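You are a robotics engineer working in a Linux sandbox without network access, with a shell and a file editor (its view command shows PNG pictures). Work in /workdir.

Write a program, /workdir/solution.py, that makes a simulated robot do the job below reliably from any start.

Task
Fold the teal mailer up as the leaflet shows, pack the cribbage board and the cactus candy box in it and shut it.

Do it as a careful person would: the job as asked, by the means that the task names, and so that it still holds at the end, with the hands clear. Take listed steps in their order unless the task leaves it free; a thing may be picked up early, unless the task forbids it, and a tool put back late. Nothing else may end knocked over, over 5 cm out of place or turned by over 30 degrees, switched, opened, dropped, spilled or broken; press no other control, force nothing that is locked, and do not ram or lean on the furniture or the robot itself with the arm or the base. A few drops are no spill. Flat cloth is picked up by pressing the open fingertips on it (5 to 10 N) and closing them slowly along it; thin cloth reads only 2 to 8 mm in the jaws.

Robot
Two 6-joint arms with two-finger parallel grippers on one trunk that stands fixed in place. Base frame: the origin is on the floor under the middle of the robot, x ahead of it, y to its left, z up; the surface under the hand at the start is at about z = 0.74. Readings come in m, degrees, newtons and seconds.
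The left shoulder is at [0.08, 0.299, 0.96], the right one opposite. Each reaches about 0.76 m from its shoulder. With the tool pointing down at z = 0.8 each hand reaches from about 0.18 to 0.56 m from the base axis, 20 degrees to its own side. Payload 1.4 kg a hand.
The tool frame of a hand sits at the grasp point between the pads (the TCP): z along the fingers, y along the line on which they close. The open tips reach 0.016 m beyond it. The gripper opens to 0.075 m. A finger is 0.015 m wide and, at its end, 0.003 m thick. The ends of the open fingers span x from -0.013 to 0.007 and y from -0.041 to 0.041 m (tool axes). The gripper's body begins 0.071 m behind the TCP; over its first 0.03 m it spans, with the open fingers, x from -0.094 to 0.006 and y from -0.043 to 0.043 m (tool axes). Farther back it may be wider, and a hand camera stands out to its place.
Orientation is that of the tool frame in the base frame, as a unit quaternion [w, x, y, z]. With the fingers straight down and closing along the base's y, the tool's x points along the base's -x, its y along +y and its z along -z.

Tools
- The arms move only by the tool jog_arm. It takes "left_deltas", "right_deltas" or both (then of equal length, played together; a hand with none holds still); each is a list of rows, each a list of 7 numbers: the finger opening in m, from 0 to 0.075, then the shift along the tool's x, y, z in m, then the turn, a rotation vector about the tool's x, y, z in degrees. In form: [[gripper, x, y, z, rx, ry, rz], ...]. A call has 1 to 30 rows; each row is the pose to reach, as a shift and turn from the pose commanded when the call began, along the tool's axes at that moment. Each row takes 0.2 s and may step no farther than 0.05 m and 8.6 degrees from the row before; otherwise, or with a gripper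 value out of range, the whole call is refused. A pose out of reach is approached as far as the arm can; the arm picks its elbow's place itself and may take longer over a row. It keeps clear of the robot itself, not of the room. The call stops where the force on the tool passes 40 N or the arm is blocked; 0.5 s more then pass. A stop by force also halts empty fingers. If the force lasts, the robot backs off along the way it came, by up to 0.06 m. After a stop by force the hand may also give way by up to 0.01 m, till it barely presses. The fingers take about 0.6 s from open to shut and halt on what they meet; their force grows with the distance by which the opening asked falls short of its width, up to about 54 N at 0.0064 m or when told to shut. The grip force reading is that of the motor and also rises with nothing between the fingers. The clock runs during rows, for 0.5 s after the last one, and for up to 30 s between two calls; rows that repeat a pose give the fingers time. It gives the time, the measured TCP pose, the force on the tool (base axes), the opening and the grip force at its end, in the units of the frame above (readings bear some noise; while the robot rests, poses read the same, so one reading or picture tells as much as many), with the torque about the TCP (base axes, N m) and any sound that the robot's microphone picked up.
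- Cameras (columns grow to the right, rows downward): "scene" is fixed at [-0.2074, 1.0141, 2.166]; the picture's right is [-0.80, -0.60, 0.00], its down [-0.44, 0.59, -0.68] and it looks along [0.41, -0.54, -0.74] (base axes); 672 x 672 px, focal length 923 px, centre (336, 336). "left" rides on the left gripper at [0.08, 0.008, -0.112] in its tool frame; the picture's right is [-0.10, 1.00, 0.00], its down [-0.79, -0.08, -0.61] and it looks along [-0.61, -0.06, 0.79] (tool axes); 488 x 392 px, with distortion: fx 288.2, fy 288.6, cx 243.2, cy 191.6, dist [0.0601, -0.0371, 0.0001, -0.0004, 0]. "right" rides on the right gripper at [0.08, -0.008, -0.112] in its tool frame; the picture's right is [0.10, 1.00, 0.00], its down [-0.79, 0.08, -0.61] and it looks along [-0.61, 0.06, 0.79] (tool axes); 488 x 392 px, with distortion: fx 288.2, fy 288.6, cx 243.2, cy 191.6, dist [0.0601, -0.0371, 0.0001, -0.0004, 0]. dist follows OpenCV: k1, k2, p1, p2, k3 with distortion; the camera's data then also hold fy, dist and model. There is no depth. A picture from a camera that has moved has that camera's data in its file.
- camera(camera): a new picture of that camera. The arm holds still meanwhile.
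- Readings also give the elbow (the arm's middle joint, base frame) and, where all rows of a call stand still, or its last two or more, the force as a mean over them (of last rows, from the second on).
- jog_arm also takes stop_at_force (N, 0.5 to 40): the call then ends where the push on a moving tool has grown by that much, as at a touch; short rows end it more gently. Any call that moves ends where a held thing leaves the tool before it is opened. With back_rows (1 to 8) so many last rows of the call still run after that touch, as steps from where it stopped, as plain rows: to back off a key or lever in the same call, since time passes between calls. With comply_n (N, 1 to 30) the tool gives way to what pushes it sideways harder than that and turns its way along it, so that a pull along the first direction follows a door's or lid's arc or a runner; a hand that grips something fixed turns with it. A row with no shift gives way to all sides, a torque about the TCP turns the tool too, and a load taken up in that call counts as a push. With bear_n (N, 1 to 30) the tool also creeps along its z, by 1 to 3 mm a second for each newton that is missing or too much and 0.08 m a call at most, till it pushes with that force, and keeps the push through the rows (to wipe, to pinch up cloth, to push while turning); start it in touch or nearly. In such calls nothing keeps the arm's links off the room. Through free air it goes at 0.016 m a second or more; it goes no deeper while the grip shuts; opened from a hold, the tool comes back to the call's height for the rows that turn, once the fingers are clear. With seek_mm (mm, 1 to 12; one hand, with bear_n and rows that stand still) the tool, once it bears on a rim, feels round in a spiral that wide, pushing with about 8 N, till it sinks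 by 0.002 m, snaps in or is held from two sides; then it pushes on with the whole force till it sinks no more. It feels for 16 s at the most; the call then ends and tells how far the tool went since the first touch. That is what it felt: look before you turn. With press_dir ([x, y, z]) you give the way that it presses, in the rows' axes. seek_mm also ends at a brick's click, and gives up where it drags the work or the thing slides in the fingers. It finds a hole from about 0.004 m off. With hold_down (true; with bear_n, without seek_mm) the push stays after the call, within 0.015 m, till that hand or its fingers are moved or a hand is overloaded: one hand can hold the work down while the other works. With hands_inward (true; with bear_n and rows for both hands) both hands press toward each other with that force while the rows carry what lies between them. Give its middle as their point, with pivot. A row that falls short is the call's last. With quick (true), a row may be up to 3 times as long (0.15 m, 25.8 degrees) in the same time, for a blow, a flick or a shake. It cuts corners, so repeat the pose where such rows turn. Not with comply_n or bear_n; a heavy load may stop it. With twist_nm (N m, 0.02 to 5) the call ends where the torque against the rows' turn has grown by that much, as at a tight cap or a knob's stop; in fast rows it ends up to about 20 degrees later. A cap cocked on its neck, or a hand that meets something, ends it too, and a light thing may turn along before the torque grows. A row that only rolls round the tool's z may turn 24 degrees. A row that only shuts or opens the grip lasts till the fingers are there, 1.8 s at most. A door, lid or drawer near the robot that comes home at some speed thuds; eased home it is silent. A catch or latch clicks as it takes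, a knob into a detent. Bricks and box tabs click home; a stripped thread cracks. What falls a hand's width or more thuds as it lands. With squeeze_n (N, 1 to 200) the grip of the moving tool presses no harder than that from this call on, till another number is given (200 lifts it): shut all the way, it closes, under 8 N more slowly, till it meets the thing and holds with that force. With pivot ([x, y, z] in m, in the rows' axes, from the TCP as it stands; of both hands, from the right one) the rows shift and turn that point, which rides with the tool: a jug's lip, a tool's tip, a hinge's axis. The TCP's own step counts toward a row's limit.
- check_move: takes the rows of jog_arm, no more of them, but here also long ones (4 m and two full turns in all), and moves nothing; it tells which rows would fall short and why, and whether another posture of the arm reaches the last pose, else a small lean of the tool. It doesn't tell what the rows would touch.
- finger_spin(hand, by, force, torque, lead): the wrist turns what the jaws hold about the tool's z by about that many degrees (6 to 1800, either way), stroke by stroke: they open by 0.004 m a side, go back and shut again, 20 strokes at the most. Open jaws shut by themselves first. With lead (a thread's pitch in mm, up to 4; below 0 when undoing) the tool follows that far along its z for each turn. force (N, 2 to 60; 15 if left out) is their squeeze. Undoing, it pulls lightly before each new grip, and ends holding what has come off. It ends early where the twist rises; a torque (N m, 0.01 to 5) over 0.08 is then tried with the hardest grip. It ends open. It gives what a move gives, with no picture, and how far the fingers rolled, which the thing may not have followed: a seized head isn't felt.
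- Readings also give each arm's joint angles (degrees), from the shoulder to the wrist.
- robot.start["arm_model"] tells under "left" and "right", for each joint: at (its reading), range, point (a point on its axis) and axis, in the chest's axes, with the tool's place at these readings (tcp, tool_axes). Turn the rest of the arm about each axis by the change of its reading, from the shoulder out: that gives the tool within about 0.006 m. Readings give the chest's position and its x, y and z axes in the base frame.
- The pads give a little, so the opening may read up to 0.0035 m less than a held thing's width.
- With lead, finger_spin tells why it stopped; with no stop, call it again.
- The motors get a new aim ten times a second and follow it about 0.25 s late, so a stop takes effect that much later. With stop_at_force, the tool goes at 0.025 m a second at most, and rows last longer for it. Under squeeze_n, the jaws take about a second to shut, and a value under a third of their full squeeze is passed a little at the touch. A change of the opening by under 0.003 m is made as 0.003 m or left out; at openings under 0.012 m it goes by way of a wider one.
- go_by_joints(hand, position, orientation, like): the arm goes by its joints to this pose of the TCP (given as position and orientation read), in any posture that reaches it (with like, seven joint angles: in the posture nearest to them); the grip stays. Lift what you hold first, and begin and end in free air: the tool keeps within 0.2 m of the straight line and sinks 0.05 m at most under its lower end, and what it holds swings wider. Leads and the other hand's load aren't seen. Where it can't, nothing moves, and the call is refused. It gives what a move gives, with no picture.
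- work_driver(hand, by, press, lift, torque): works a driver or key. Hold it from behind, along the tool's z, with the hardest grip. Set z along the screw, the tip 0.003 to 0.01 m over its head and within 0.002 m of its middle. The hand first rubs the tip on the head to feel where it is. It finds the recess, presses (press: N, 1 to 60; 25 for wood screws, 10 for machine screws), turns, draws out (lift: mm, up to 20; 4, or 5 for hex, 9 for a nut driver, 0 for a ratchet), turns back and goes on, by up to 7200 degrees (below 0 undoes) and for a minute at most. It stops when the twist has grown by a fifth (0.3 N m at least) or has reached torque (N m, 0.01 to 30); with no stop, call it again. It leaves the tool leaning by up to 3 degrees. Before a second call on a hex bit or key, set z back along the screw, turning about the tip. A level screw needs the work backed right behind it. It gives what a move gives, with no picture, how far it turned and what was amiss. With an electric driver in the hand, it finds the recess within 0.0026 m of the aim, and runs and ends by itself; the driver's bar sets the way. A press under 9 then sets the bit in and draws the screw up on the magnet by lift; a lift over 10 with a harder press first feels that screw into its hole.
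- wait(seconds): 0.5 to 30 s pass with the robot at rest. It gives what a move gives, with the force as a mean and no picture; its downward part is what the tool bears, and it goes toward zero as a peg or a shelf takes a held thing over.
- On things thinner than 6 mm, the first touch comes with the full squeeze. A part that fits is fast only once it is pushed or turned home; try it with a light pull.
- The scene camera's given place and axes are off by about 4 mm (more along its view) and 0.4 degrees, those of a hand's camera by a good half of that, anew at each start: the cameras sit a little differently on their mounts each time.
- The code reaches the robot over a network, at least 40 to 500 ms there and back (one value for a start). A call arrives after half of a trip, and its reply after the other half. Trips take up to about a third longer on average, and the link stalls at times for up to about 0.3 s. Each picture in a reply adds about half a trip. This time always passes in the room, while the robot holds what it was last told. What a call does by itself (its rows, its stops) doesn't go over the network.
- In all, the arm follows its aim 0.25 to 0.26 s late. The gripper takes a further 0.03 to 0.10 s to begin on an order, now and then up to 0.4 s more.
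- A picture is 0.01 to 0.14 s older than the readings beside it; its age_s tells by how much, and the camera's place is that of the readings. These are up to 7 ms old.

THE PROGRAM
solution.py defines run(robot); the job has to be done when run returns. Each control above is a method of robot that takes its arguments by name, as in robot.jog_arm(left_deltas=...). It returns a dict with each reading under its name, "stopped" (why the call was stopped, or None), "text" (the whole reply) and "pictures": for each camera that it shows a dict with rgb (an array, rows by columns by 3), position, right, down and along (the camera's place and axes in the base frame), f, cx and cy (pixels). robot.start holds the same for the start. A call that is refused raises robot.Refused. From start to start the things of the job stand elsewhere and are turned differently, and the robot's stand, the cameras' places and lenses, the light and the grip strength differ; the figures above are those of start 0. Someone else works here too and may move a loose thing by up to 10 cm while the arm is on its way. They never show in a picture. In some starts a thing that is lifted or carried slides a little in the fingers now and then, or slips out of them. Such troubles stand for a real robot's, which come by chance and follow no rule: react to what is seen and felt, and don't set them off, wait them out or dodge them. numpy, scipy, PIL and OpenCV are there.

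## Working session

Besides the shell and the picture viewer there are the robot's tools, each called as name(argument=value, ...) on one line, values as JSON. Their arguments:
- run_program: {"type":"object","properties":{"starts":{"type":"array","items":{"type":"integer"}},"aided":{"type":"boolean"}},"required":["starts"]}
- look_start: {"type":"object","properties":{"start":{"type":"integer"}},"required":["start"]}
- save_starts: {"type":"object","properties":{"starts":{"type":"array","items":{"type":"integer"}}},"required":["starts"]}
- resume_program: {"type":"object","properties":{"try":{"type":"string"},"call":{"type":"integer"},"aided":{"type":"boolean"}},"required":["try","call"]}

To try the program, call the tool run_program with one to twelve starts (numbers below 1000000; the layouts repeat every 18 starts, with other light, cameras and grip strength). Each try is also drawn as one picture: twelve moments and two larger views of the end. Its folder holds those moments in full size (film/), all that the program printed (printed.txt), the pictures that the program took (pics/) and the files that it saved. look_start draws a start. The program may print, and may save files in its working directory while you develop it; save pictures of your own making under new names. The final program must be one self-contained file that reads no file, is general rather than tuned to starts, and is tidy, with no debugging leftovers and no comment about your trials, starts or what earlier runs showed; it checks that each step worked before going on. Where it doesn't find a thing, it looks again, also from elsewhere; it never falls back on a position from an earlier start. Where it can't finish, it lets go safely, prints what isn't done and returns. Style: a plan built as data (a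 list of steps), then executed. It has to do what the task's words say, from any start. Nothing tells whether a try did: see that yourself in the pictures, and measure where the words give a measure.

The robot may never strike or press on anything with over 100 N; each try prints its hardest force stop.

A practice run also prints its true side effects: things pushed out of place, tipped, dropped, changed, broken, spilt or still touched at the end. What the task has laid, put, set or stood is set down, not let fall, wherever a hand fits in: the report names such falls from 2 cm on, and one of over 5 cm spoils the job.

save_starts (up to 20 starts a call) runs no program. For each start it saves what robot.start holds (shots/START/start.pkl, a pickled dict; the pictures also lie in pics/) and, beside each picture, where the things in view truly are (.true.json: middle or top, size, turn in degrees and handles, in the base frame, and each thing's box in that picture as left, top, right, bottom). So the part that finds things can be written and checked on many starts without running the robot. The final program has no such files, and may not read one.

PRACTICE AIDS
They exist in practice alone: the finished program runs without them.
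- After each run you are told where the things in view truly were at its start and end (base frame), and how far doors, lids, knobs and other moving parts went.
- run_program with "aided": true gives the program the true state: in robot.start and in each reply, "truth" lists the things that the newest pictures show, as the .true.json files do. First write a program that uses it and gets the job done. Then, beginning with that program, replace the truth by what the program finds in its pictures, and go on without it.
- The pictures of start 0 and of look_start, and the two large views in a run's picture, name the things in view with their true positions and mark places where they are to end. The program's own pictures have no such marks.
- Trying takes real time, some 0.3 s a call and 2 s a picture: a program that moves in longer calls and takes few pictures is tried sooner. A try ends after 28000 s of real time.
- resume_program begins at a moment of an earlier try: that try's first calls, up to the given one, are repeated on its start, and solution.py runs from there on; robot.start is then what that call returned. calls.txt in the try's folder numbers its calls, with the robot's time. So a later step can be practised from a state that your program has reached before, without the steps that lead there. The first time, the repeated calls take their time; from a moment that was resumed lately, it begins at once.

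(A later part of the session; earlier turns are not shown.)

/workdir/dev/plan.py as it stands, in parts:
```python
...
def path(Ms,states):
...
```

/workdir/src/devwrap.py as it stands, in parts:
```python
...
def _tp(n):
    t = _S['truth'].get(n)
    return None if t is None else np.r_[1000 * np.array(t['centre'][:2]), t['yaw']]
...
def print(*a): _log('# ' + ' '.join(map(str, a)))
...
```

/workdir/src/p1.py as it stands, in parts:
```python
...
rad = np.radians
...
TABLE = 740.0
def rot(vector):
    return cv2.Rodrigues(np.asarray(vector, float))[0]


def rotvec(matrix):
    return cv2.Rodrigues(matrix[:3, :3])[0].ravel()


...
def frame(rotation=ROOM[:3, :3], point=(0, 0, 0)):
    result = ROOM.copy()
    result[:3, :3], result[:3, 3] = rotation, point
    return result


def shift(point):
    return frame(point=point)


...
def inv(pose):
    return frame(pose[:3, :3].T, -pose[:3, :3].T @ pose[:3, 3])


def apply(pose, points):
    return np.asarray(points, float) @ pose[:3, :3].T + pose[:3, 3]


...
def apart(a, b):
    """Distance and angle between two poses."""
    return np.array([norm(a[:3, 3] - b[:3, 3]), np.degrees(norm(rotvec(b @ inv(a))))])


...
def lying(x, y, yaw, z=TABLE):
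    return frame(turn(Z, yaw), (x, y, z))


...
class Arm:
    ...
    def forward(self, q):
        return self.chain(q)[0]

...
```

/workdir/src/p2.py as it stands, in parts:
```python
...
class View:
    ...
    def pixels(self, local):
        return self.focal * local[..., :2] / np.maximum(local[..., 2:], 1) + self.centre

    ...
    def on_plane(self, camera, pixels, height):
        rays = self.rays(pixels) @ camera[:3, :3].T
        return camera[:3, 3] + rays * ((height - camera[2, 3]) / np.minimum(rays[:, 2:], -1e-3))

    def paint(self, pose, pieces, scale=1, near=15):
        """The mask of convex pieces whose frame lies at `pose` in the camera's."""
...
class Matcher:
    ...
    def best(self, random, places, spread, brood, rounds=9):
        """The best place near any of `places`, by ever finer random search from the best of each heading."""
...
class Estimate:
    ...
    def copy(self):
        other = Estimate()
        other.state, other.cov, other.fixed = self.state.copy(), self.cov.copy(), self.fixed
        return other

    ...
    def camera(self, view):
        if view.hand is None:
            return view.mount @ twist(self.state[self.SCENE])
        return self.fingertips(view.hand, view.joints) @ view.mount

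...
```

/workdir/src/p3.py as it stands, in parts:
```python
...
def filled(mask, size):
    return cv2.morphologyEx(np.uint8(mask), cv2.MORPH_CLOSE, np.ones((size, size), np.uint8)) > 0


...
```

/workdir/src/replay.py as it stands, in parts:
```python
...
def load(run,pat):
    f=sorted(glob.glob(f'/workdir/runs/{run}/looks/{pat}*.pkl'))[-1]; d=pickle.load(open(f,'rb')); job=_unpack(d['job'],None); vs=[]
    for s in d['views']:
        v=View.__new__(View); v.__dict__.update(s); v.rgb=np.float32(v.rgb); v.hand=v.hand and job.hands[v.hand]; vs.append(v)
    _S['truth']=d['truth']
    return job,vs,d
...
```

View /workdir/pics/m.png

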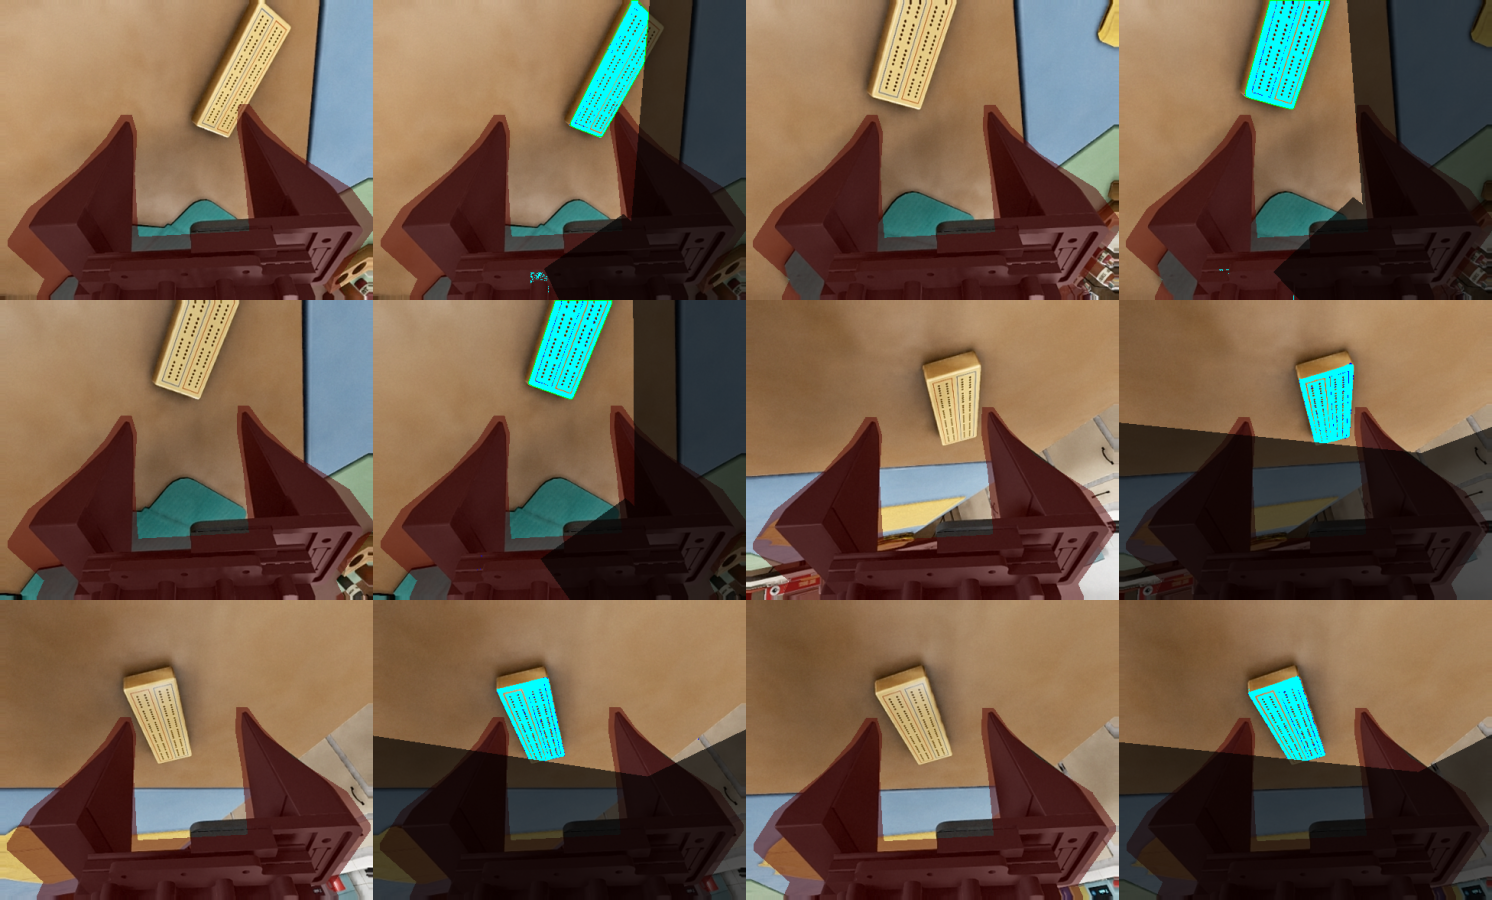

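```bash
cd /workdir && cat src/p2.py; sed -n 80,306p src/p1.py
```

```text
# ------------------------------------------------------------------------------------------------------------- pictures

class View:
    """A picture without lens distortion.

    `hidden` marks the robot in it, `table` the free table top and `inside` the hollow of the folded mailer. `tint` is
    the table's hue in its light.
    """

    def __init__(self, picture):
        self.focal = np.array([picture['f'], picture.get('fy', picture['f'])])
        self.centre = np.array([picture['cx'], picture['cy']]) - .5
        self.size = np.array(picture['rgb'].shape[1::-1])
        matrix = np.r_[np.c_[np.diag(self.focal), self.centre], [Z]]
        maps = cv2.initUndistortRectifyMap(matrix, np.array(picture.get('dist', np.zeros(5)), float), None, matrix,
                                           tuple(map(int, self.size)), cv2.CV_32FC1)
        self.rgb = cv2.remap(picture['rgb'], *maps, cv2.INTER_CUBIC, borderMode=cv2.BORDER_REPLICATE).astype(np.float32)
        axes = rigid([picture[key] for key in ('right', 'down', 'along')])
        self.mount = frame(axes, 1000 * np.array(picture['position']))
        self.hand = self.joints = self.table = self.inside = self.tint = None
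        self.hidden = np.zeros(self.rgb.shape[:2], bool)

    def pixels(self, local):
        return self.focal * local[..., :2] / np.maximum(local[..., 2:], 1) + self.centre

    def rays(self, pixels):
        return np.insert((np.asarray(pixels, float) - self.centre) / self.focal, 2, 1, -1)

    def on_plane(self, camera, pixels, height):
        rays = self.rays(pixels) @ camera[:3, :3].T
        return camera[:3, 3] + rays * ((height - camera[2, 3]) / np.minimum(rays[:, 2:], -1e-3))

    def paint(self, pose, pieces, scale=1, near=15):
        """The mask of convex pieces whose frame lies at `pose` in the camera's."""
        mask = np.zeros(self.size[::-1] // scale, np.uint8)
        for piece in pieces:
            points = apply(pose, piece)
            if points[:, 2].min() < near:
                a, b = points[points[:, 2] >= near][:, None], points[points[:, 2] < near]
                if not len(a):
                    continue
                cuts = a + (b - a) * (a[..., 2:] - near) / (a[..., 2:] - b[:, 2:])
                points = np.r_[a[:, 0], cuts.reshape(-1, 3)]
            hull = cv2.convexHull((8 * ((self.pixels(points) + .5) / scale - .5)).astype(np.int32))
            cv2.fillConvexPoly(mask, hull, 1, shift=3)
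        return mask

    def hide(self, camera, pieces, margin):
        mask = cv2.dilate(self.paint(inv(camera), pieces), np.ones((2 * margin + 1,) * 2, np.uint8))
        self.hidden |= mask > 0

    def from_above(self, camera, points):
        """The colours at a grid of points of the room, and which of them are in sight."""
        local = apply(inv(camera), points)
        pixels = self.pixels(local).astype(np.float32)
        free = cv2.remap(np.uint8(~self.hidden), pixels, None, cv2.INTER_NEAREST)
        return cv2.remap(self.rgb, pixels, None, cv2.INTER_LINEAR), (free > 0) & (local[..., 2] > 30)


def tealness(rgb):
    return (rgb[..., 1:].min(-1) - rgb[..., 0]) / (rgb.max(-1) + 10)


def is_teal(rgb):
    return tealness(rgb) > .3


def fingertip_pixel(rgb, guess, reach=22):
    """The middle of the last 30 square pixels of a dark fingertip, or None if its background is not plain."""
    def share(patch, finger, ground):
        return (ground - patch) @ (ground - finger) / (norm(ground - finger) ** 2 + 1e-6)

    def grown(mask, size):
        return cv2.dilate(mask, np.ones((size, size), np.uint8))

    left, top = np.round(guess).astype(int) - reach
    window = rgb[top:top + 2 * reach + 8, left:left + 2 * reach]
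    finger = np.median(window[window.max(2) <= np.percentile(window.max(2), 8)], 0)
    ground = np.median(window[:8].reshape(-1, 3), 0)
    labels = cv2.connectedComponents(np.uint8(share(window, finger, ground) > .5))[1]
    if norm(ground - finger) < 40 or not labels[-1].any():
        return None
    mask = np.uint8(labels == np.bincount(labels[-1][labels[-1] > 0]).argmax())
    row, column = rows[0], int(columns[rows <= rows[0] + 1].mean())
    if not (6 <= row <= 2 * reach - 8 and 10 < column < 2 * reach - 10):
        return None
    patch, mask = (image[row - 6:row + 12, column - 10:column + 11] for image in (window, mask))
    ring, core = grown(mask, 9) > grown(mask, 5), grown(1 - mask, 3) == 0
    if core.sum() < 8:
        return None
    cover = share(patch, np.median(patch[core], 0), np.median(patch[ring], 0))
    fine = cv2.resize(cover * grown(mask, 5), None, fx=8, fy=8, interpolation=cv2.INTER_CUBIC) > .5
    end = np.argwhere(fine)[:30 * 64, ::-1]
    if cover[ring].std() > .15 or len(end) < 30 * 64:
        return None
    return (end.mean(0) + .5) / 8 - .5 + (left + column - 10, top + row - 6)


def teal_edges(view, pixels, normals, ranges):
    """For each point, up to three offsets along its normal at which teal ends; 1000 where there are fewer."""
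    half = np.ceil(ranges.max()) + 4
    offsets = np.arange(-half, half + .1, .5)
    at = (pixels[:, None] + normals[:, None] * offsets[:, None]).T[::-1]
    red, green, blue = np.moveaxis(view.rgb, 2, 0)
    amount, teal, hidden = (map_coordinates(image, at, order=1, cval=np.nan).T for image in (
        np.maximum((green + blue) / 2 - red, 0), tealness(view.rgb), np.float32(view.hidden)))
    drop = np.nan_to_num((amount[:, 4:-8] - amount[:, 8:-4]) / (np.maximum(amount[:, :-12], amount[:, 2:-10]) + 10))
    beyond = np.minimum(np.minimum(teal[:, 8:-4], teal[:, 10:-2]), teal[:, 12:])
    offsets = offsets[6:-6]
    good = (drop > .2) & (teal[:, 1:-11] > .3) & (beyond < .3) & (hidden[:, 6:-6] < .5)
    good &= (drop >= np.roll(drop, 1, 1)) & (drop > np.roll(drop, -1, 1)) & (abs(offsets) <= ranges[:, None] + .5)
    best = np.argsort(-drop * good, 1)[:, :3].clip(1, len(offsets) - 2)
    before, peak, after = (np.take_along_axis(drop, best + k, 1) for k in (-1, 0, 1))
    fraction = np.clip(.5 * (before - after) / np.minimum(before - 2 * peak + after, -1e-6), -1, 1)
    return np.where(np.take_along_axis(good, best, 1), offsets[best] + fraction / 2 + .3, 1000)


def consensus(jacobian, offsets, tolerance, random, count=300):
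    """The unknowns, each of unit spread, that put most edge points on one of their offsets."""
    u, s, v = np.linalg.svd(jacobian, full_matrices=False)
    size = int(np.clip((s > 2 * tolerance).sum(), 1, 16))
    basis = u[:, :size] * s[:size]
    guesses, spreads = np.zeros((count, size)), np.tile(np.eye(size), (count, 1, 1))
    found = np.flatnonzero(offsets.min(1) < 500)
    for _ in range(2 * size + 8):
        pick = random.choice(found, count)
        gain = np.einsum('nij,nj->ni', spreads, basis[pick])
        variance = (gain * basis[pick]).sum(1, keepdims=True) + tolerance ** 2
        error = offsets[pick] - (guesses * basis[pick]).sum(1, keepdims=True)
        choice = (error ** 2 / variance / 2 - random.gumbel(size=error.shape)).argmin(1)
        error = np.take_along_axis(error, choice[:, None], 1)
        weight = gain / variance * (error ** 2 < 9 * variance)
        guesses += weight * error
        spreads -= weight[:, :, None] * gain[:, None]
    misses = abs(offsets[found] - (guesses @ basis[found].T)[..., None]).min(2)
    scores = np.exp(-(misses / tolerance) ** 2 / 2).sum(1) - .7 * (guesses ** 2).sum(1)
    return v[:size].T @ guesses[scores.argmax()]


class Matcher:
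    """Scores places of a shape by the pixels of its colour that it covers, less the other pixels that it covers.

    Its `flanks` may lie in the shade, so other pixels do not count against them.
    """

    def __init__(self, views, cameras, masks, shape, flanks=(), height=TABLE, scale=2):
        self.views, self.cameras, self.masks = views, cameras, masks
        self.shape, self.flanks, self.height, self.scale = shape, flanks, height, scale
        self.votes = [cv2.resize(np.float32(2 * mask - 1) * ~view.hidden, tuple(map(int, view.size // scale)),
                                 interpolation=cv2.INTER_AREA) for view, mask in zip(views, masks)]

    def cover(self, place):
        """The score, and the number of pixels in sight, of the shape at x, y, yaw."""
        total = np.zeros(2)
        for view, camera, votes in zip(self.views, self.cameras, self.votes):
            pose = inv(camera) @ lying(*place, self.height)
            shape, flanks = (view.paint(pose, pieces, self.scale) > 0 for pieces in (self.shape, self.flanks))
            under = votes[shape | flanks & (votes > 0)]
            total += under.sum(), np.count_nonzero(under)
        return total

    def seeds(self, random, count):
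        """Random places at which the colour shows on the table."""
        points = np.concatenate([
            view.on_plane(camera, np.argwhere(mask & view.table & ~view.hidden)[:, ::-1], self.height + 10)
            for view, camera, mask in zip(self.views, self.cameras, self.masks)])
        return np.c_[random.choice(points[:, :2], count), random.uniform(-180, 180, count)] if len(points) else []

    def best(self, random, places, spread, brood, rounds=9):
        """The best place near any of `places`, by ever finer random search from the best of each heading."""
        scored = [(self.cover(place)[0], *place) for place in places]
        for k in range(rounds):
            leaders = {wrap(entry[3]) // 24: entry for entry in sorted(scored)}
            parents = np.array(sorted(leaders.values(), reverse=True)[:max(1, 10 - 2 * k)])[:, 1:]
            trials = random.choice(parents, brood) + random.normal(0, spread, (brood, 3)) * .7 ** k
            scored += [(self.cover(place)[0], *place) for place in trials]
        return np.array(max(scored)[1:])


# --------------------------------------------------------------------------------------------------------- the estimate

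class Estimate:
    """Kalman filter on the arms' errors, the mailer's place, its creases and the scene camera's error.

    An arm's error is: joint offsets, a twist at the hand, a twist at the shoulder, and a twist that fades as it moves.
    """
    ARMS = {-1: slice(0, 24), 1: slice(24, 48)}
    BOX, ANGLES, SCENE = slice(48, 54), slice(54, 70), slice(70, 76)
    PLAY = np.r_[1, 1, 1, rad([.2] * 3)]

    def __init__(self):
        arm = np.r_[rad([1.5, 2, 2, 3, 3, 3]), 3, 3, 3, rad([.4, .4, 1]), 12, 12, 12, rad([.3, .7, .3]), self.PLAY]
        self.state = np.zeros(76)
        self.state[50] = TABLE
        self.fixed = ()
        self.cov = np.diag(np.r_[arm, arm, 5, 5, 2, rad([.1, .1, 1] + [.2] * 16), 3, 3, 6, rad([.3] * 3)] ** 2)

    def copy(self):
        other = Estimate()
        other.state, other.cov, other.fixed = self.state.copy(), self.cov.copy(), self.fixed
        return other

    @property
    def box(self):
        values = self.state[self.BOX]
        return frame(rot(values[5] * Z) @ rot([*values[3:5], 0]), values[:3])

    @property
    def angles(self):
        return dict(zip(CREASES, np.degrees(self.state[self.ANGLES])))

    def doubt(self, crease):
        index = self.ANGLES.start + CREASES.index(crease)
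        return np.degrees(np.sqrt(self.cov[index, index]))

    def expect(self, crease, angle, doubt):
        index = self.ANGLES.start + CREASES.index(crease)
        self.cov[index], self.cov[:, index] = 0, 0
        self.state[index], self.cov[index, index] = rad(angle), rad(doubt) ** 2

    def fix(self, crease, angle):
        """Notes that a crease is locked."""
        self.expect(crease, angle, 1)
        self.fixed += (crease,)

    def move_box(self, mm, degrees, place=None):
        """Allows for an unseen slide of the mailer, to `place` if that is given."""
        if place is not None:
            self.state[[48, 49, 53]] = *place[:2], rad(place[2])
        self.cov[[48, 49, 53], [48, 49, 53]] += mm ** 2, mm ** 2, rad(degrees) ** 2

    def shaken(self):
        """A copy that allows for the small slides and bends which any touch may bring."""
        other, up = self.copy(), [crease for crease, angle in self.angles.items() if angle > 20]
        other.move_box(3, 1.5)
        doubts = [.2 if crease in self.fixed else 6 if crease in up else 3 * any(rides_on(crease, wall) for wall in up)
                  for crease in CREASES]
        other.cov[self.ANGLES, self.ANGLES] += np.diag(rad(doubts) ** 2)
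        return other

    def move_arm(self, side, travel):
        kept = .98 * np.exp(-travel / rad(60))
        part = slice(self.ARMS[side].start + 18, self.ARMS[side].stop)
        self.state[part] *= kept
        self.cov[part] *= kept
        self.cov[:, part] *= kept
        self.cov[part, part] += np.diag(self.PLAY ** 2 * (1 - kept ** 2))

    def fingertips(self, hand, q):
        error = self.state[self.ARMS[hand.side]]
        shoulder = shift(hand.arm.points[0])
        return (shoulder @ twist(error[12:18]) @ inv(shoulder) @ hand.arm.forward(q + error[:6])
                @ twist(error[6:12] + error[18:]))

    def camera(self, view):
        if view.hand is None:
            return view.mount @ twist(self.state[self.SCENE])
        return self.fingertips(view.hand, view.joints) @ view.mount

    def camera_jacobian(self, view):
        jacobian, back = np.zeros((6, len(self.state))), inv(self.camera(view))
        part = self.SCENE if view.hand is None else self.ARMS[view.hand.side]
        for index in range(part.start, part.stop):
            self.state[index] += 1e-5
            step = back @ self.camera(view)
            self.state[index] -= 1e-5
            jacobian[:, index] = np.r_[step[:3, 3], step[2, 1], step[0, 2], step[1, 0]] / 1e-5
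        return jacobian

    def outline(self, view):
        """Where teal should end in a picture: pixels, their outward normals, and how those move with the state."""
        camera, box, angles = self.camera(view), self.box, self.angles
        eye, owner, crease = camera[:3, 3], OUTLINE[:, 0].astype(int), OUTLINE[:, 5] > 0
        frames = np.array([box @ panel_frame(angles, name) for name in PANELS])
        axes, origins = frames[owner, :3, :3], frames[owner, :3, 3]
        facing = np.sign(((eye - origins) * axes[..., 2]).sum(1) - CARD / 2)
        points = np.einsum('kij,kj->ki', axes, np.c_[OUTLINE[:, 1:3], CARD / 2 * (1 + facing * ~crease)]) + origins
        outward = np.einsum('kij,kj->ki', axes[..., :2], OUTLINE[:, 3:5])
        across = unit(np.cross(np.cross(axes[..., 2], outward), points - eye))
        across *= np.sign((across * outward).sum(1, keepdims=True))
        points += across * CARD / 2 * crease[:, None]
        local, side = apply(inv(camera), points), across @ camera[:3, :3]
        pixels, normals = view.pixels(local), unit(side[:, :2])
        gradient = across * view.focal[0] / np.maximum(local[:, 2:] * norm(side[:, :2], axis=1, keepdims=True), 1)

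        rays = points + 3 * across / norm(gradient, axis=1, keepdims=True) - eye
        behind = np.full(len(points), np.inf)
        for k, panel in enumerate(PANELS.values()):
            start, ways = apply(inv(frames[k]), eye), rays @ frames[k, :3, :3]
            for face in (0, CARD):
                t = (face - start[2]) / (ways[:, 2] + 1e-9)
                hits = (t > 0) & (owner != k) & (outside(panel, start + t[:, None] * ways) < 0)
                behind[hits] = np.minimum(behind, (t - 1) * norm(rays, axis=1))[hits]
        cut_shows = (-CARD * facing * (gradient * axes[..., 2]).sum(1) > 1.5) & ~crease
        usable = np.isinf(behind) | cut_shows & (behind > 4)
        usable &= (local[:, 2] > 30) & (abs((unit(points - eye) * axes[..., 2]).sum(1)) > .15)
        usable &= ((pixels > 6) & (pixels < view.size - 7)).all(1)
        usable[usable] = ~view.hidden[tuple(np.round(pixels[usable]).astype(int).T[::-1])]

        points, gradient = points[usable], gradient[usable]
        wrench = np.c_[gradient @ camera[:3, :3], np.cross(points - eye, gradient) @ camera[:3, :3]]
        jacobian = -wrench @ self.camera_jacobian(view)
        jacobian[:, self.BOX] = np.c_[gradient, np.cross(points - box[:3, 3], gradient) @ box[:3, :3]]
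        for k, name in enumerate(CREASES):
            pivot, axis = apply(frames[k + 1], PANELS[name].pivot), frames[k + 1, :3, :3] @ PANELS[name].axis
            jacobian[:, self.ANGLES.start + k] = RIDES[owner[usable], k] * (np.cross(points - pivot, gradient) @ axis)
        return pixels[usable], normals[usable], jacobian

    def fitted(self, view, random):
        """The estimate after a picture, with the numbers of outline points that were found and that were due."""
        new, info, root = self.copy(), np.linalg.inv(self.cov), np.linalg.cholesky(self.cov)
        for cap in (50, 25, 10, 4, 2.5, 2):
            pixels, normals, jacobian = new.outline(view)
            if len(pixels) < 10:
                return self, 0, len(pixels)
            spread = norm(jacobian @ root, axis=1)
            if cap > 10 and 6 * spread.max() < cap:
                continue
            offsets = teal_edges(view, pixels, normals, np.clip(3.5 * spread, 2, cap))
            if (offsets.min(1) < 500).sum() < 10:
                return self, 0, len(pixels)
            home, step, tolerance = self.state - new.state, np.zeros(len(info)), max(cap / 15, .8)
            if cap >= 10:
                step = home + root @ consensus(jacobian @ root, offsets - (jacobian @ home)[:, None], tolerance, random)
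            for slack in (2, 1.4, 1):
                nearest = abs(offsets - (jacobian @ step)[:, None]).argmin(1)
                chosen = offsets[np.arange(len(offsets)), nearest]
                misses = chosen - jacobian @ step
                weights = (abs(misses) < 20) / (1 + (misses / slack / tolerance) ** 2) ** 2 / max(1, tolerance) ** 2
                normal = info + jacobian.T @ (jacobian * weights[:, None])
                step = np.linalg.solve(normal, jacobian.T @ (weights * chosen) + info @ home)
            new.state += step
        cov = np.linalg.inv(normal)
        new.cov = (cov + cov.T) / 2
        return new, int((abs(misses) < 1.2).sum()), len(pixels)
    return np.array([norm(a[:3, 3] - b[:3, 3]), np.degrees(norm(rotvec(b @ inv(a))))])


def wrap(degrees):
    return (degrees + 180) % 360 - 180


def lying(x, y, yaw, z=TABLE):
    return frame(turn(Z, yaw), (x, y, z))


def place_of(pose):
    """x, y and yaw of a pose."""
    return np.array([pose[0, 3], pose[1, 3], np.degrees(np.arctan2(pose[1, 0], pose[0, 0]))])


def block(xs, ys, zs):
    return np.array([(x, y, z) for x in xs for y in ys for z in zs], float)


def rigid(axes):
    u, _, v = np.linalg.svd(np.array(axes, float).T)
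    return u @ v


# ----------------------------------------------------------------------------------------------------------- the mailer

CARD = 3.0
HALF_LENGTH, HALF_WIDTH, WALL = 88.3, 51.5, 63.1
RIM = HALF_WIDTH + WALL
HOLLOW = block((-78, 78), (-46, 46), (CARD, 55))
Panel = namedtuple('Panel', 'parent pivot axis outline normals limits')


def blank_panels():
    """The flat blank as a tree of convex panels, each hinged on its parent."""
    panels = {}

    def add(name, parent, pivot, axis, outline):
        outline = cv2.convexHull(np.float32(outline))[:, 0].astype(float)
        sides = np.roll(outline, -1, 0) - outline
        normals = unit(np.c_[sides[:, 1], -sides[:, 0]])
        panels[name] = Panel(parent, np.r_[pivot, CARD / 2], axis, outline, normals, (outline * normals).sum(1))

    def mirrored(half, signs):
        return np.r_[half, np.array(half) * signs]

    add('base', None, (0, 0), X, mirrored([(HALF_LENGTH, -HALF_WIDTH), (HALF_LENGTH, HALF_WIDTH)], (-1, 1)))
    add('front', 'base', (0, -HALF_WIDTH), -X, mirrored([(85.5, -RIM), (85.5, -HALF_WIDTH)], (-1, 1)))
    add('back', 'base', (0, HALF_WIDTH), X, mirrored([(85.5, HALF_WIDTH), (85.5, RIM)], (-1, 1)))
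    add('lid', 'back', (0, RIM), X, mirrored([(78.1, RIM), (78.1, 214.2)], (-1, 1)))
    add('flap', 'lid', (0, 214), X, mirrored([(72.6, 214), (72.5, 252), (66.4, 265.4), (53, 271.6)], (-1, 1)))
    ear = np.array([(85, 55), (128, 55), (132.4, 58.5), (132.4, 96.8), (107, 111.4), (85, 112.4)])
    wing = np.array([(77.3, 115.6), (97.9, 123.3), (118.5, 141.5), (131.2, 159.8), (131, 189.4), (77.3, 208.2)])
    for side, name in ((-1, 'left '), (1, 'right ')):
        for part, parent, pivot, outline in (
                ('front ear', 'front', 85, ear * (1, -1)),
                ('back ear', 'back', 85, ear),
                ('outer', 'base', HALF_LENGTH, mirrored([(HALF_LENGTH, 53.3), (152.3, 53.1)], (1, -1))),
                ('top', name + 'outer', 151.3, mirrored([(151.3, 48.8), (158.1, 48.8)], (1, -1))),
                ('inner', name + 'top', 158.1, mirrored([(158.1, 48.8), (219.5, 45.9)], (1, -1))),
                ('wing', 'lid', 77.3, wing)):
            add(name + part, parent, (side * pivot, 0), -side * Y, outline * (side, 1))
    return panels


PANELS = blank_panels()
CREASES = list(PANELS)[1:]


def panel_frame(angles, name):
    """Where a panel lies in the mailer's frame; its own coordinates are those of the flat blank."""
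    panel = PANELS[name]
    if panel.parent is None:
        return ROOM
    fold = turn(panel.axis, angles.get(name, 0))
    return panel_frame(angles, panel.parent) @ frame(fold, panel.pivot - fold @ panel.pivot)


def on_panel(angles, name, x, y, z=0):
    return apply(panel_frame(angles, name), (x, y, z))


def outside(panel, points):
    """How far points of a panel's plane lie outside its outline."""
    return (points[..., :2] @ panel.normals.T - panel.limits).max(-1)


def mailer_shape(angles):
    return [apply(panel_frame(angles, name), np.insert(panel.outline, 2, CARD / 2, 1))
            for name, panel in PANELS.items()]


def rides_on(name, crease):
    return name is not None and (name == crease or rides_on(PANELS[name].parent, crease))


def outline_samples(step=4):
    """Points on the cut edges and the creases, as rows: panel, x, y, outward normal, whether it is a crease."""
    rows = []

    def walk(name, corners, hole=False):
        panel = PANELS[name]
        for a, b in zip(corners, corners[1:]):
            normal = unit(np.array([b[1] - a[1], a[0] - b[0]]))
            count = max(1, round(norm(b - a) / step))
            for p in a + np.outer((np.arange(count) + .5) / count, b - a):
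                joins = [other for other in PANELS if outside(PANELS[other], p + 1.2 * normal) < 0]
                tab_or_notch = name == 'front' and abs(p[0]) < 12 or 'inner' in name and abs(p[1]) < 11
                if hole or panel.parent in joins or not (joins or tab_or_notch):
                    rows.append([list(PANELS).index(name), *p, *normal, panel.parent in joins])

    for name, panel in PANELS.items():
        walk(name, np.r_[panel.outline, panel.outline[:1]])
    for side in (-1, 1):
        walk('base', side * np.array([(79.2, -11), (79.2, 11), (84, 11), (84, -11), (79.2, -11)]), hole=True)
    walk('front', np.array([(10 * np.cos(a), 10 * np.sin(a) - RIM) for a in rad(np.linspace(160, 20, 7))]), hole=True)
    return np.array(rows)


OUTLINE = outline_samples()
RIDES = np.array([[rides_on(name, crease) for crease in CREASES] for name in PANELS])


# ------------------------------------------------------------------------------------------------------------ the robot

TIP = shift(16 * Z)
SHELF = block((-140, 160), (-450, 450), (818, 893))


class Arm:
    """Kinematics of one arm, up to its fingertips."""
    JOINTS = [0, 1, 3, 4, 5, 6]
    WEIGHT = np.array([1, 1, 1, 200, 200, 200])

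    def __init__(self, start, name):
        model = start['arm_model'][name]
        chest = frame(rigid(start['chest axes']), 1000 * np.array(start['chest position']))
        self.zero = rad(model['at'])[self.JOINTS]
        self.low, self.high = rad(model['range'])[self.JOINTS].T
        self.points = apply(chest, 1000 * np.array(model['point'])[self.JOINTS])
        self.axes = unit(np.array(model['axis'])[self.JOINTS]) @ chest[:3, :3].T
        self.tip = chest @ frame(rigid(model['tool_axes']), 1000 * np.array(model['tcp'])) @ TIP

    def chain(self, q):
        """The fingertips' pose, and a point and the axis of each joint."""
        pose, points, axes = ROOM, [], []
        for point, axis, angle in zip(self.points, self.axes, q - self.zero):
            points.append(apply(pose, point))
            axes.append(pose[:3, :3] @ axis)
            swing = rot(axis * angle)
            pose = pose @ frame(swing, point - swing @ point)
        return pose @ self.tip, np.array(points), np.array(axes)

    def forward(self, q):
        return self.chain(q)[0]

    def jacobian(self, q, at=(0, 0, 0)):
        pose, points, axes = self.chain(q)
        return pose, np.r_[np.cross(axes, apply(pose, at) - points).T, axes.T]

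    def solve(self, goal, q=None):
        """Joint angles for a pose, and by how much they miss it."""
        if q is None:
            wrist = apply(goal, -186 * Z) - self.points[0]
            q = np.r_[np.arctan2(wrist[1], wrist[0]) * self.axes[0, 2], rad([35, 90, 50, 90, 0])]
        for _ in range(30):
            pose, jacobian = self.jacobian(q)
            error = np.r_[goal[:3, 3] - pose[:3, 3], rotvec(goal @ inv(pose))] * self.WEIGHT
            jacobian *= self.WEIGHT[:, None]
            step = np.linalg.solve(jacobian.T @ jacobian + 10 * np.eye(6), jacobian.T @ error)
            last, q = q, np.clip(q + step * min(1, .4 / (abs(step).max() + 1e-12)), self.low, self.high)
            if abs(q - last).max() < 1e-4:
                break
        return q, norm(error)

    def links(self, q):
        """Upper arm, forearm and wrist as balls: rows of x, y, z, radius."""
        _, p, axes = self.chain(q)
        up = unit(np.cross(axes[2], p[3] - p[2]))
        motor = axes[4] * np.sign(axes[4] @ (p[4] - p[5]))
        rods = ((p[1], p[2], 45, 8), (p[2] - 50 * up, p[3], 40, 9), (p[3] - 15 * axes[3], p[3] + 15 * axes[3], 42, 2),
                (p[4] + 15 * motor, p[4] + 35 * motor, 40, 2))
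        return np.concatenate([np.insert(np.linspace(a, b, count), 3, radius, 1) for a, b, radius, count in rods])


def hand_shape(side, gap):
    """Fingers, rail, body and camera as convex pieces in the hand's frame."""
    sections = ((0, -7, 3), (-25, -20, 6), (-50, -48, 13), (-72, -92, 26), (-86, -92, 26))
    pieces = [np.concatenate([block((x, 7), (way * gap / 2, way * (gap / 2 + thick)), [z]) for z, x, thick in pair])
              for way in (-1, 1) for pair in zip(sections, sections[1:])]
    ring = 32 * np.exp(1j * np.arange(8) * np.pi / 4)
    body = np.array([(p.real - 44, p.imag, z) for p in ring for z in (-100, -215)])
    y = -8 * side
    return pieces + [block((-94, 6), (-43, 43), (-87, -108)), body, block((-20, 80), (y - 5, y + 5), (-130, -140)),
                     block((66, 98), (y - 15, y + 15), (-122, -152))]


@lru_cache(None)
def hand_cloud(side, gap):
    """Points all over the hand, about 12 mm apart."""
    points = np.concatenate([(piece[:, None] * t + piece * (1 - t)).reshape(-1, 3)
                             for t in (0, .5, .33, .17) for piece in hand_shape(side, gap)])
    return points[np.unique(np.round(points / 16), axis=0, return_index=True)[1]]


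def aim(camera, lean_x=0, lean_y=0):
    """A hand's orientation: fingers down, its camera toward that azimuth, its top leaning toward +x and +y."""
    return rot(rad([-lean_y, lean_x, 0])) @ turn(Z, camera) @ np.diag([1., -1, -1])


def put(point, orientation, spot=(0, 0, 0)):
    """The hand's pose that has its `spot` at `point`."""
    return frame(orientation, point) @ shift(-np.asarray(spot, float))


def drawn_back(pose, distance):
    return pose @ shift(-distance * Z)


def corner(orientation, direction):
    """The spot of the shut fingertips that leads in a direction."""
    return np.clip(orientation.T @ direction / .15, -1, 1) * (7, 3, 0)


def touch(point, orientation, direction):
    return put(point, orientation, corner(orientation, direction))
```

```bash
cd /workdir && cat > /tmp/v2.py <<'E'
exec(open('/workdir/src/replay.py').read())
np.set_printoptions(precision=1,suppress=True,linewidth=200)
from scipy.optimize import least_squares
for pat in ('020','023','026','042','048'):
    job,vs,d=load('127_start103',pat+'_item')
    v=vs[0]; it=job.items[d['name']]; cam=job.estimate.camera(v); h=v.hand
    t=_tp('cribbage board'); P=lying(*t)
    maybe,sure=it.colour(v); m=filled(maybe&~v.hidden,7)
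    n,lab,st,_=cv2.connectedComponentsWithStats(np.uint8(m))
    raw=h.arm.forward(v.joints)@v.mount
    # component nearest projected place
    c=v.pixels(apply(inv(cam),P[:3,3]+17*Z)); 
    k=max(range(1,n),key=lambda k:st[k,4]*(st[k,1]<200)); mm=lab==k
    px=np.argwhere(mm)[:,::-1]
    e1=v.on_plane(cam,px,TABLE+17); e0=v.on_plane(raw,px,TABLE+17)
    r=lambda e:np.r_[cv2.minAreaRect(np.float32(e[:,:2]))[0],sorted(cv2.minAreaRect(np.float32(e[:,:2]))[1])]
    print(pat,'q',np.degrees(v.joints),'true',t,'est',r(e1),'raw',r(e0),'cam',cam[:3,3],raw[:3,3],'diff',apart(cam,raw))
s=job.estimate.state[:24]; sd=np.sqrt(np.diag(job.estimate.cov))[:24]
f=np.r_[[57.3]*6,([1]*3+[57.3]*3)*3]
print(s*f); print(sd*f)
E
python3 /tmp/v2.py; sed -n 19,38p runs/127_start103/calls.txt | tr '\n' ';'
```

```text
020 q [ 12.5  46.4  80.3  25.4  96.4 -84.7] true [ 692.  246. -132.] est [748.  203.5  66.3 151.7] raw [721.1 222.6  57.2 136.8] cam [575.3 316.2 949.9] [570.  317.4 941.6] diff [9.9 3.6]
023 q [ 17.   53.6  73.3  17.1  97.  -85.5] true [ 692.  246. -132.] est [715.4 199.3  58.3 105.8] raw [696.5 215.5  51.6  96.7] cam [610.  266.2 934.1] [604.  267.7 925.1] diff [10.9  3.6]
026 q [ 16.4  54.9  65.2  32.3  95.7 -85.3] true [ 692.  246. -132.] est [715.3 202.8  56.5  98.1] raw [697.2 218.5  50.6  90.2] cam [609.4 271.  946.1] [604.5 272.3 937.2] diff [10.3  3.6]
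042 q [  8.1  54.4  64.3  35.9 110.2  28.9] true [ 640.  317. -151.] est [715.2 335.4  55.2 196.1] raw [677.4 327.7  49.4 164.8] cam [499.2 202.9 883.4] [489.3 208.5 871.3] diff [16.7  3.9]
048 q [  1.5  57.1  55.7  48.7 104.   26.6] true [ 640.  317. -151.] est [720.  331.3  57.6 182.5] raw [679.7 328.2  50.2 153.8] cam [494.2 251.6 908.6] [484.8 256.4 896.9] diff [15.7  3.8]
[-0.2 -0.6 -0.7 -0.7 -2.1  1.6 -0.2 -0.  -0.2  0.  -0.  -0.2  2.9 -0.5  3.4 -0.  -0.1  0.  -0.  -0.  -0.   0.  -0.  -0. ]
[ 1.4  1.8  1.8  2.2  1.6  2.1  3.   3.   3.   0.4  0.4  1.  11.5 11.6 11.5  0.3  0.7  0.3  1.   1.   1.   0.2  0.2  0.2]
19 29.2 s jog_arm;20 29.4 s camera;21 29.9 s check_move;22 31.2 s jog_arm;23 31.4 s camera;24 31.9 s check_move;25 33.2 s jog_arm;26 33.4 s camera;27 33.8 s check_move;28 35.7 s jog_arm;29 35.9 s check_move;30 37.6 s jog_arm;31 37.9 s check_move;32 41.8 s jog_arm;33 42.0 s check_move;34 43.1 s jog_arm;35 43.3 s check_move;36 45.0 s jog_arm;37 45.3 s camera;38 45.6 s camera;
```

```bash
cd /workdir && cat > /tmp/v3.py <<'E'
import pickle,numpy as np
np.set_printoptions(precision=1,suppress=True,linewidth=200)
f=open('/workdir/runs/127_start103/moves.pkl','rb')
while True:
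    try: r=pickle.load(f)
    except EOFError: break
    if 24<=r['n1']<=36:
        print(r['n1'],r['who'],'q0',np.degrees(r['q0']),'target',np.degrees(r['target']),'cmd',np.degrees(r['cmd'][-1]),'q',np.degrees(r['q']),'F',r['F'],'T',r['T'])
s=pickle.load(open('/workdir/shots/0/start.pkl','rb')); print(s['arm_model']['left']['range'])
E
python3 /tmp/v3.py; grep -h -A9 -m3 "pull_in" runs/12[35]_start*/log.txt runs/11[56]_start*/log.txt | grep pull_in | cut -c1-90 | head -50
```

```text
25 approach:1312 q0 [ 17.   53.6  73.3  17.1  97.  -85.5] target [ 16.3  54.8  65.3  32.3  95.9 -85.2] cmd [ 16.1  55.8  64.6  32.8  95.4 -84.8] q [ 16.4  54.9  65.2  32.3  95.7 -85.3] F [-1.7, 0.6, -0.5] T [0.01, -0.01, 0.0]
28 pull_in:1368 q0 [ 16.4  54.9  65.2  32.3  95.7 -85.3] target [ 15.6  76.5  36.2  39.8  97.1 -83. ] cmd [ 15.3  77.3  35.6  40.2  97.5 -82.6] q [ 15.8  72.2  34.   36.6  98.7 -83.3] F [-4.5, -2.3, 10.3] T [-0.03, 0.08, 0.0]
30 pull_in:1369 q0 [ 15.8  72.2  34.   36.6  98.7 -83.3] target [ 15.6  77.8  37.   37.7  97.1 -83. ] cmd [ 15.2  82.2  40.   42.   94.5 -81.7] q [ 16.   76.   36.8  37.8  98.7 -82.9] F [-1.1, -2.8, 15.8] T [-0.03, 0.09, 0.02]
32 pull_in:1370 q0 [ 16.   76.   36.8  37.8  98.7 -82.9] target [  8.1  45.3 102.7   4.1  93.3 -89.6] cmd [  7.1  47.5 105.5  11.4  92.4 -88.5] q [  7.9  44.7 101.7   3.5  94.6 -89.5] F [3.5, -1.8, 10.8] T [-0.01, -0.05, 0.04]
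34 pull_in:1371 q0 [  7.9  44.7 101.7   3.5  94.6 -89.5] target [  8.1  45.3 102.7   4.1  93.3 -89.6] cmd [  7.7  46.  104.1   6.1  91.3 -89.5] q [  7.9  43.7 101.8   1.2  94.4 -90.2] F [0.0, -0.6, 9.1] T [0.02, 0.01, 0.0]
36 pull_in:1372 q0 [  7.9  43.7 101.8   1.2  94.4 -90.2] target [  7.9  36.2  98.7  11.8  94.4 -90.2] cmd [  7.6  35.9  98.4  12.5  94.1 -90.4] q [  7.7  37.   98.6  12.1  94.1 -90.2] F [0.8, -0.3, -0.7] T [-0.01, -0.01, 0.01]
[[-148.0, 173.0], [-88.0, 118.0], [0.0, 0.0], [2.0, 175.0], [-88.0, 88.0], [2.0, 178.0], [-118.0, 118.0]]
  56 pull_in:1366 |l[-348 131 37] e[-0 -0 4] F[1 -2 0] 
  58 pull_in:1367 |l[-345 125 17] e[3 -6 -2] F[2 -3 8] 
  60 pull_in:1368 |l[-349 -27 13] e[1 -8 -5] F[-0 3 6] 
  62 pull_in:1369 |l[-347 -24 15] e[2 -5 -4] F[-2 -1 3] 
  64 pull_in:1370 |l[-349 -21 77] e[-2 2 2] F[-0 0 -1] 
  22 pull_in:1366 |l[-166 292 37] e[-0 1 2] F[1 -3 1] 
  24 pull_in:1367 |l[-166 286 16] e[-1 -5 -3] F[1 -3 10] 
  26 pull_in:1368 |l[-216 140 17] e[-4 -7 -2] F[2 2 7] 
  28 pull_in:1369 |l[-215 143 19] e[-4 -5 -0] F[-0 -1 5] 
  30 pull_in:1370 |l[-215 143 79] e[-0 0 -0] F[0 -1 -1] 
  22 pull_in:1368 |l[-165 289 35] e[1 1 1] F[-1 -2 1] 
  24 pull_in:1369 |l[-166 280 16] e[0 -8 -3] F[0 -1 7] 
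  26 pull_in:1370 |l[-217 142 17] e[-4 -4 -3] F[1 2 7] 
  28 pull_in:1371 |l[-216 144 19] e[-3 -2 -0] F[0 -0 4] 
  30 pull_in:1372 |l[-215 143 79] e[1 -1 0] F[0 -1 -1] 
  22 pull_in:1372 |l[-152 299 40] e[0 2 6] F[-0 -3 1] 
  24 pull_in:1373 |l[-153 292 19] e[-1 -6 -1] F[1 -2 11] 
  26 pull_in:1374 |l[-206 151 19] e[-5 -5 -1] F[1 3 7] 
  28 pull_in:1375 |l[-204 153 21] e[-3 -3 1] F[0 -1 4] 
  30 pull_in:1376 |l[-205 153 80] e[-1 -0 -1] F[-1 -1 -0] 
  51 pull_in:1364 |r[458 29 41] e[0 0 6] F[-2 -2 1] 
  53 pull_in:1365 |r[454 20 6] e[-4 -9 -14] F[-1 -1 6] 
  55 pull_in:1366 |r[378 -110 8] e[-5 -8 -13] F[2 4 3] 
  57 pull_in:1367 |r[378 -108 10] e[-6 -7 -10] F[0 1 -0] 
  59 pull_in:1368 |r[375 -110 70] e[-3 -2 -0] F[1 1 -0] 
```

```bash
cd /workdir && cat > /tmp/v4.py <<'E'
exec(open('/workdir/src/replay.py').read())
np.set_printoptions(precision=1,suppress=True,linewidth=200)
import itertools
def pnp(run,pat):
    job,vs,d=load(run,pat)
    if len(vs)>1 or 'board' not in d['name'] or d['floor']!=TABLE: return
    v=vs[0]; it=job.items[d['name']]; cam=job.estimate.camera(v); h=v.hand
    t=_tp('cribbage board'); P=lying(*t)
    maybe,sure=it.colour(v); m=filled(maybe&~v.hidden,7)
    n,lab,st,_=cv2.connectedComponentsWithStats(np.uint8(m))
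    raw=h.arm.forward(v.joints)@v.mount
    if n<2: return
    k=max(range(1,n),key=lambda k:st[k,4]*(st[k,1]<200)); mm=np.uint8(lab==k)
    if st[k,1]<2: return
    hull=cv2.convexHull(cv2.findContours(mm,cv2.RETR_EXTERNAL,cv2.CHAIN_APPROX_NONE)[0][0])
    mask=cv2.fillConvexPoly(np.zeros_like(mm),hull,1)
    votes=np.float32(2.*mask-1)*~v.hidden
    tip=cam@inv(v.mount)
    def C(x): return shift(x[:3])@frame(rot(rad(x[3:]))@cam[:3,:3],cam[:3,3])
    def sc(x): return votes[v.paint(inv(C(x))@P,it.top)>0].sum()-2*(x[3:]**2).sum()
    rng=np.random.default_rng(0); best=(sc(np.zeros(6)),np.zeros(6)); c=P[:3,3]
    for s in np.repeat([30,20,12,8,5,3,2,1],400):
        x=best[1].copy(); w=rng.normal(0,s/5,3)*(rng.random()<.5); x[3:]+=w; x[:3]+=rng.normal(0,s,3)*rng.random()-np.cross(rad(w),c-cam[:3,3])
        if (r:=sc(x))>best[0]: best=r,x
    T=C(best[1]); tt=T@inv(v.mount); rt=raw@inv(v.mount)
    print(run,pat,'q',np.degrees(v.joints).round(),'fit %.2f'%(best[0]/mask.sum()),'tip',rt[:3,3].round(),'true-raw',tt[:3,3]-rt[:3,3],np.degrees(rotvec(tt@inv(rt))),'true-est',tt[:3,3]-tip[:3,3],np.degrees(rotvec(tt@inv(tip))))
for run in sys.argv[1:]:
    for f in sorted(glob.glob(f'/workdir/runs/{run}/looks/0*itemr.pkl'))[:6]: pnp(run,os.path.basename(f)[:9])
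E
python3 /tmp/v4.py 127_start103 127_start104 127_start100 125_start54 125_start55 125_start56 125_start58
```

```text
127_start103 042_itemr q [  8.  54.  64.  36. 110.  29.] fit 0.94 tip [613. 265. 804.] true-raw [-7.8  6.2 -7.6] [-1.3  6.1 -0.8] true-est [-19.7  13.7 -22. ] [ 1.6  8.4 -1.8]
127_start104 020_itemr q [-3. 64. 41. 64. 95. 95.] fit 0.98 tip [622. 302. 818.] true-raw [ 4.3  5.3 13.2] [-5.2 -0.6  2.2] true-est [-2.8 14.3 -1.3] [-1.7  2.8 -0.5]
127_start100 020_itemr q [-15.  15. 121.  43.  91.  11.] fit 0.96 tip [317. 361. 825.] true-raw [  7.1 -13.5  -1.9] [ 7.7  6.1 -1.3] true-est [  9.6 -13.7  -4.7] [ 8.4  4.9 -0.2]
127_start100 039_itemr q [-19.  20. 113.  45.  90. -18.] fit 0.98 tip [333. 409. 826.] true-raw [-0.4  3.6 -1. ] [-6.5  0.6 -1.3] true-est [ 2.2  2.  -3.4] [-5.9 -0.5 -0.1]
125_start55 020_itemr q [16. 50. 65. 42. 96.  8.] fit 0.99 tip [574. 171. 824.] true-raw [-0.3  2.2  1.5] [-1.7  0.9  0.9] true-est [0.9 4.7 1.1] [ 0.6  0.8 -0.3]
125_start55 039_itemr q [-20.  -1. 140.  19.  84. -20.] fit -0.00 tip [325. 391. 825.] true-raw [ -61.4  136.3 -190.8] [-2.1 -1.2  1.1] true-est [ -62.5  140.  -192.7] [0.1 0.  0. ]
```

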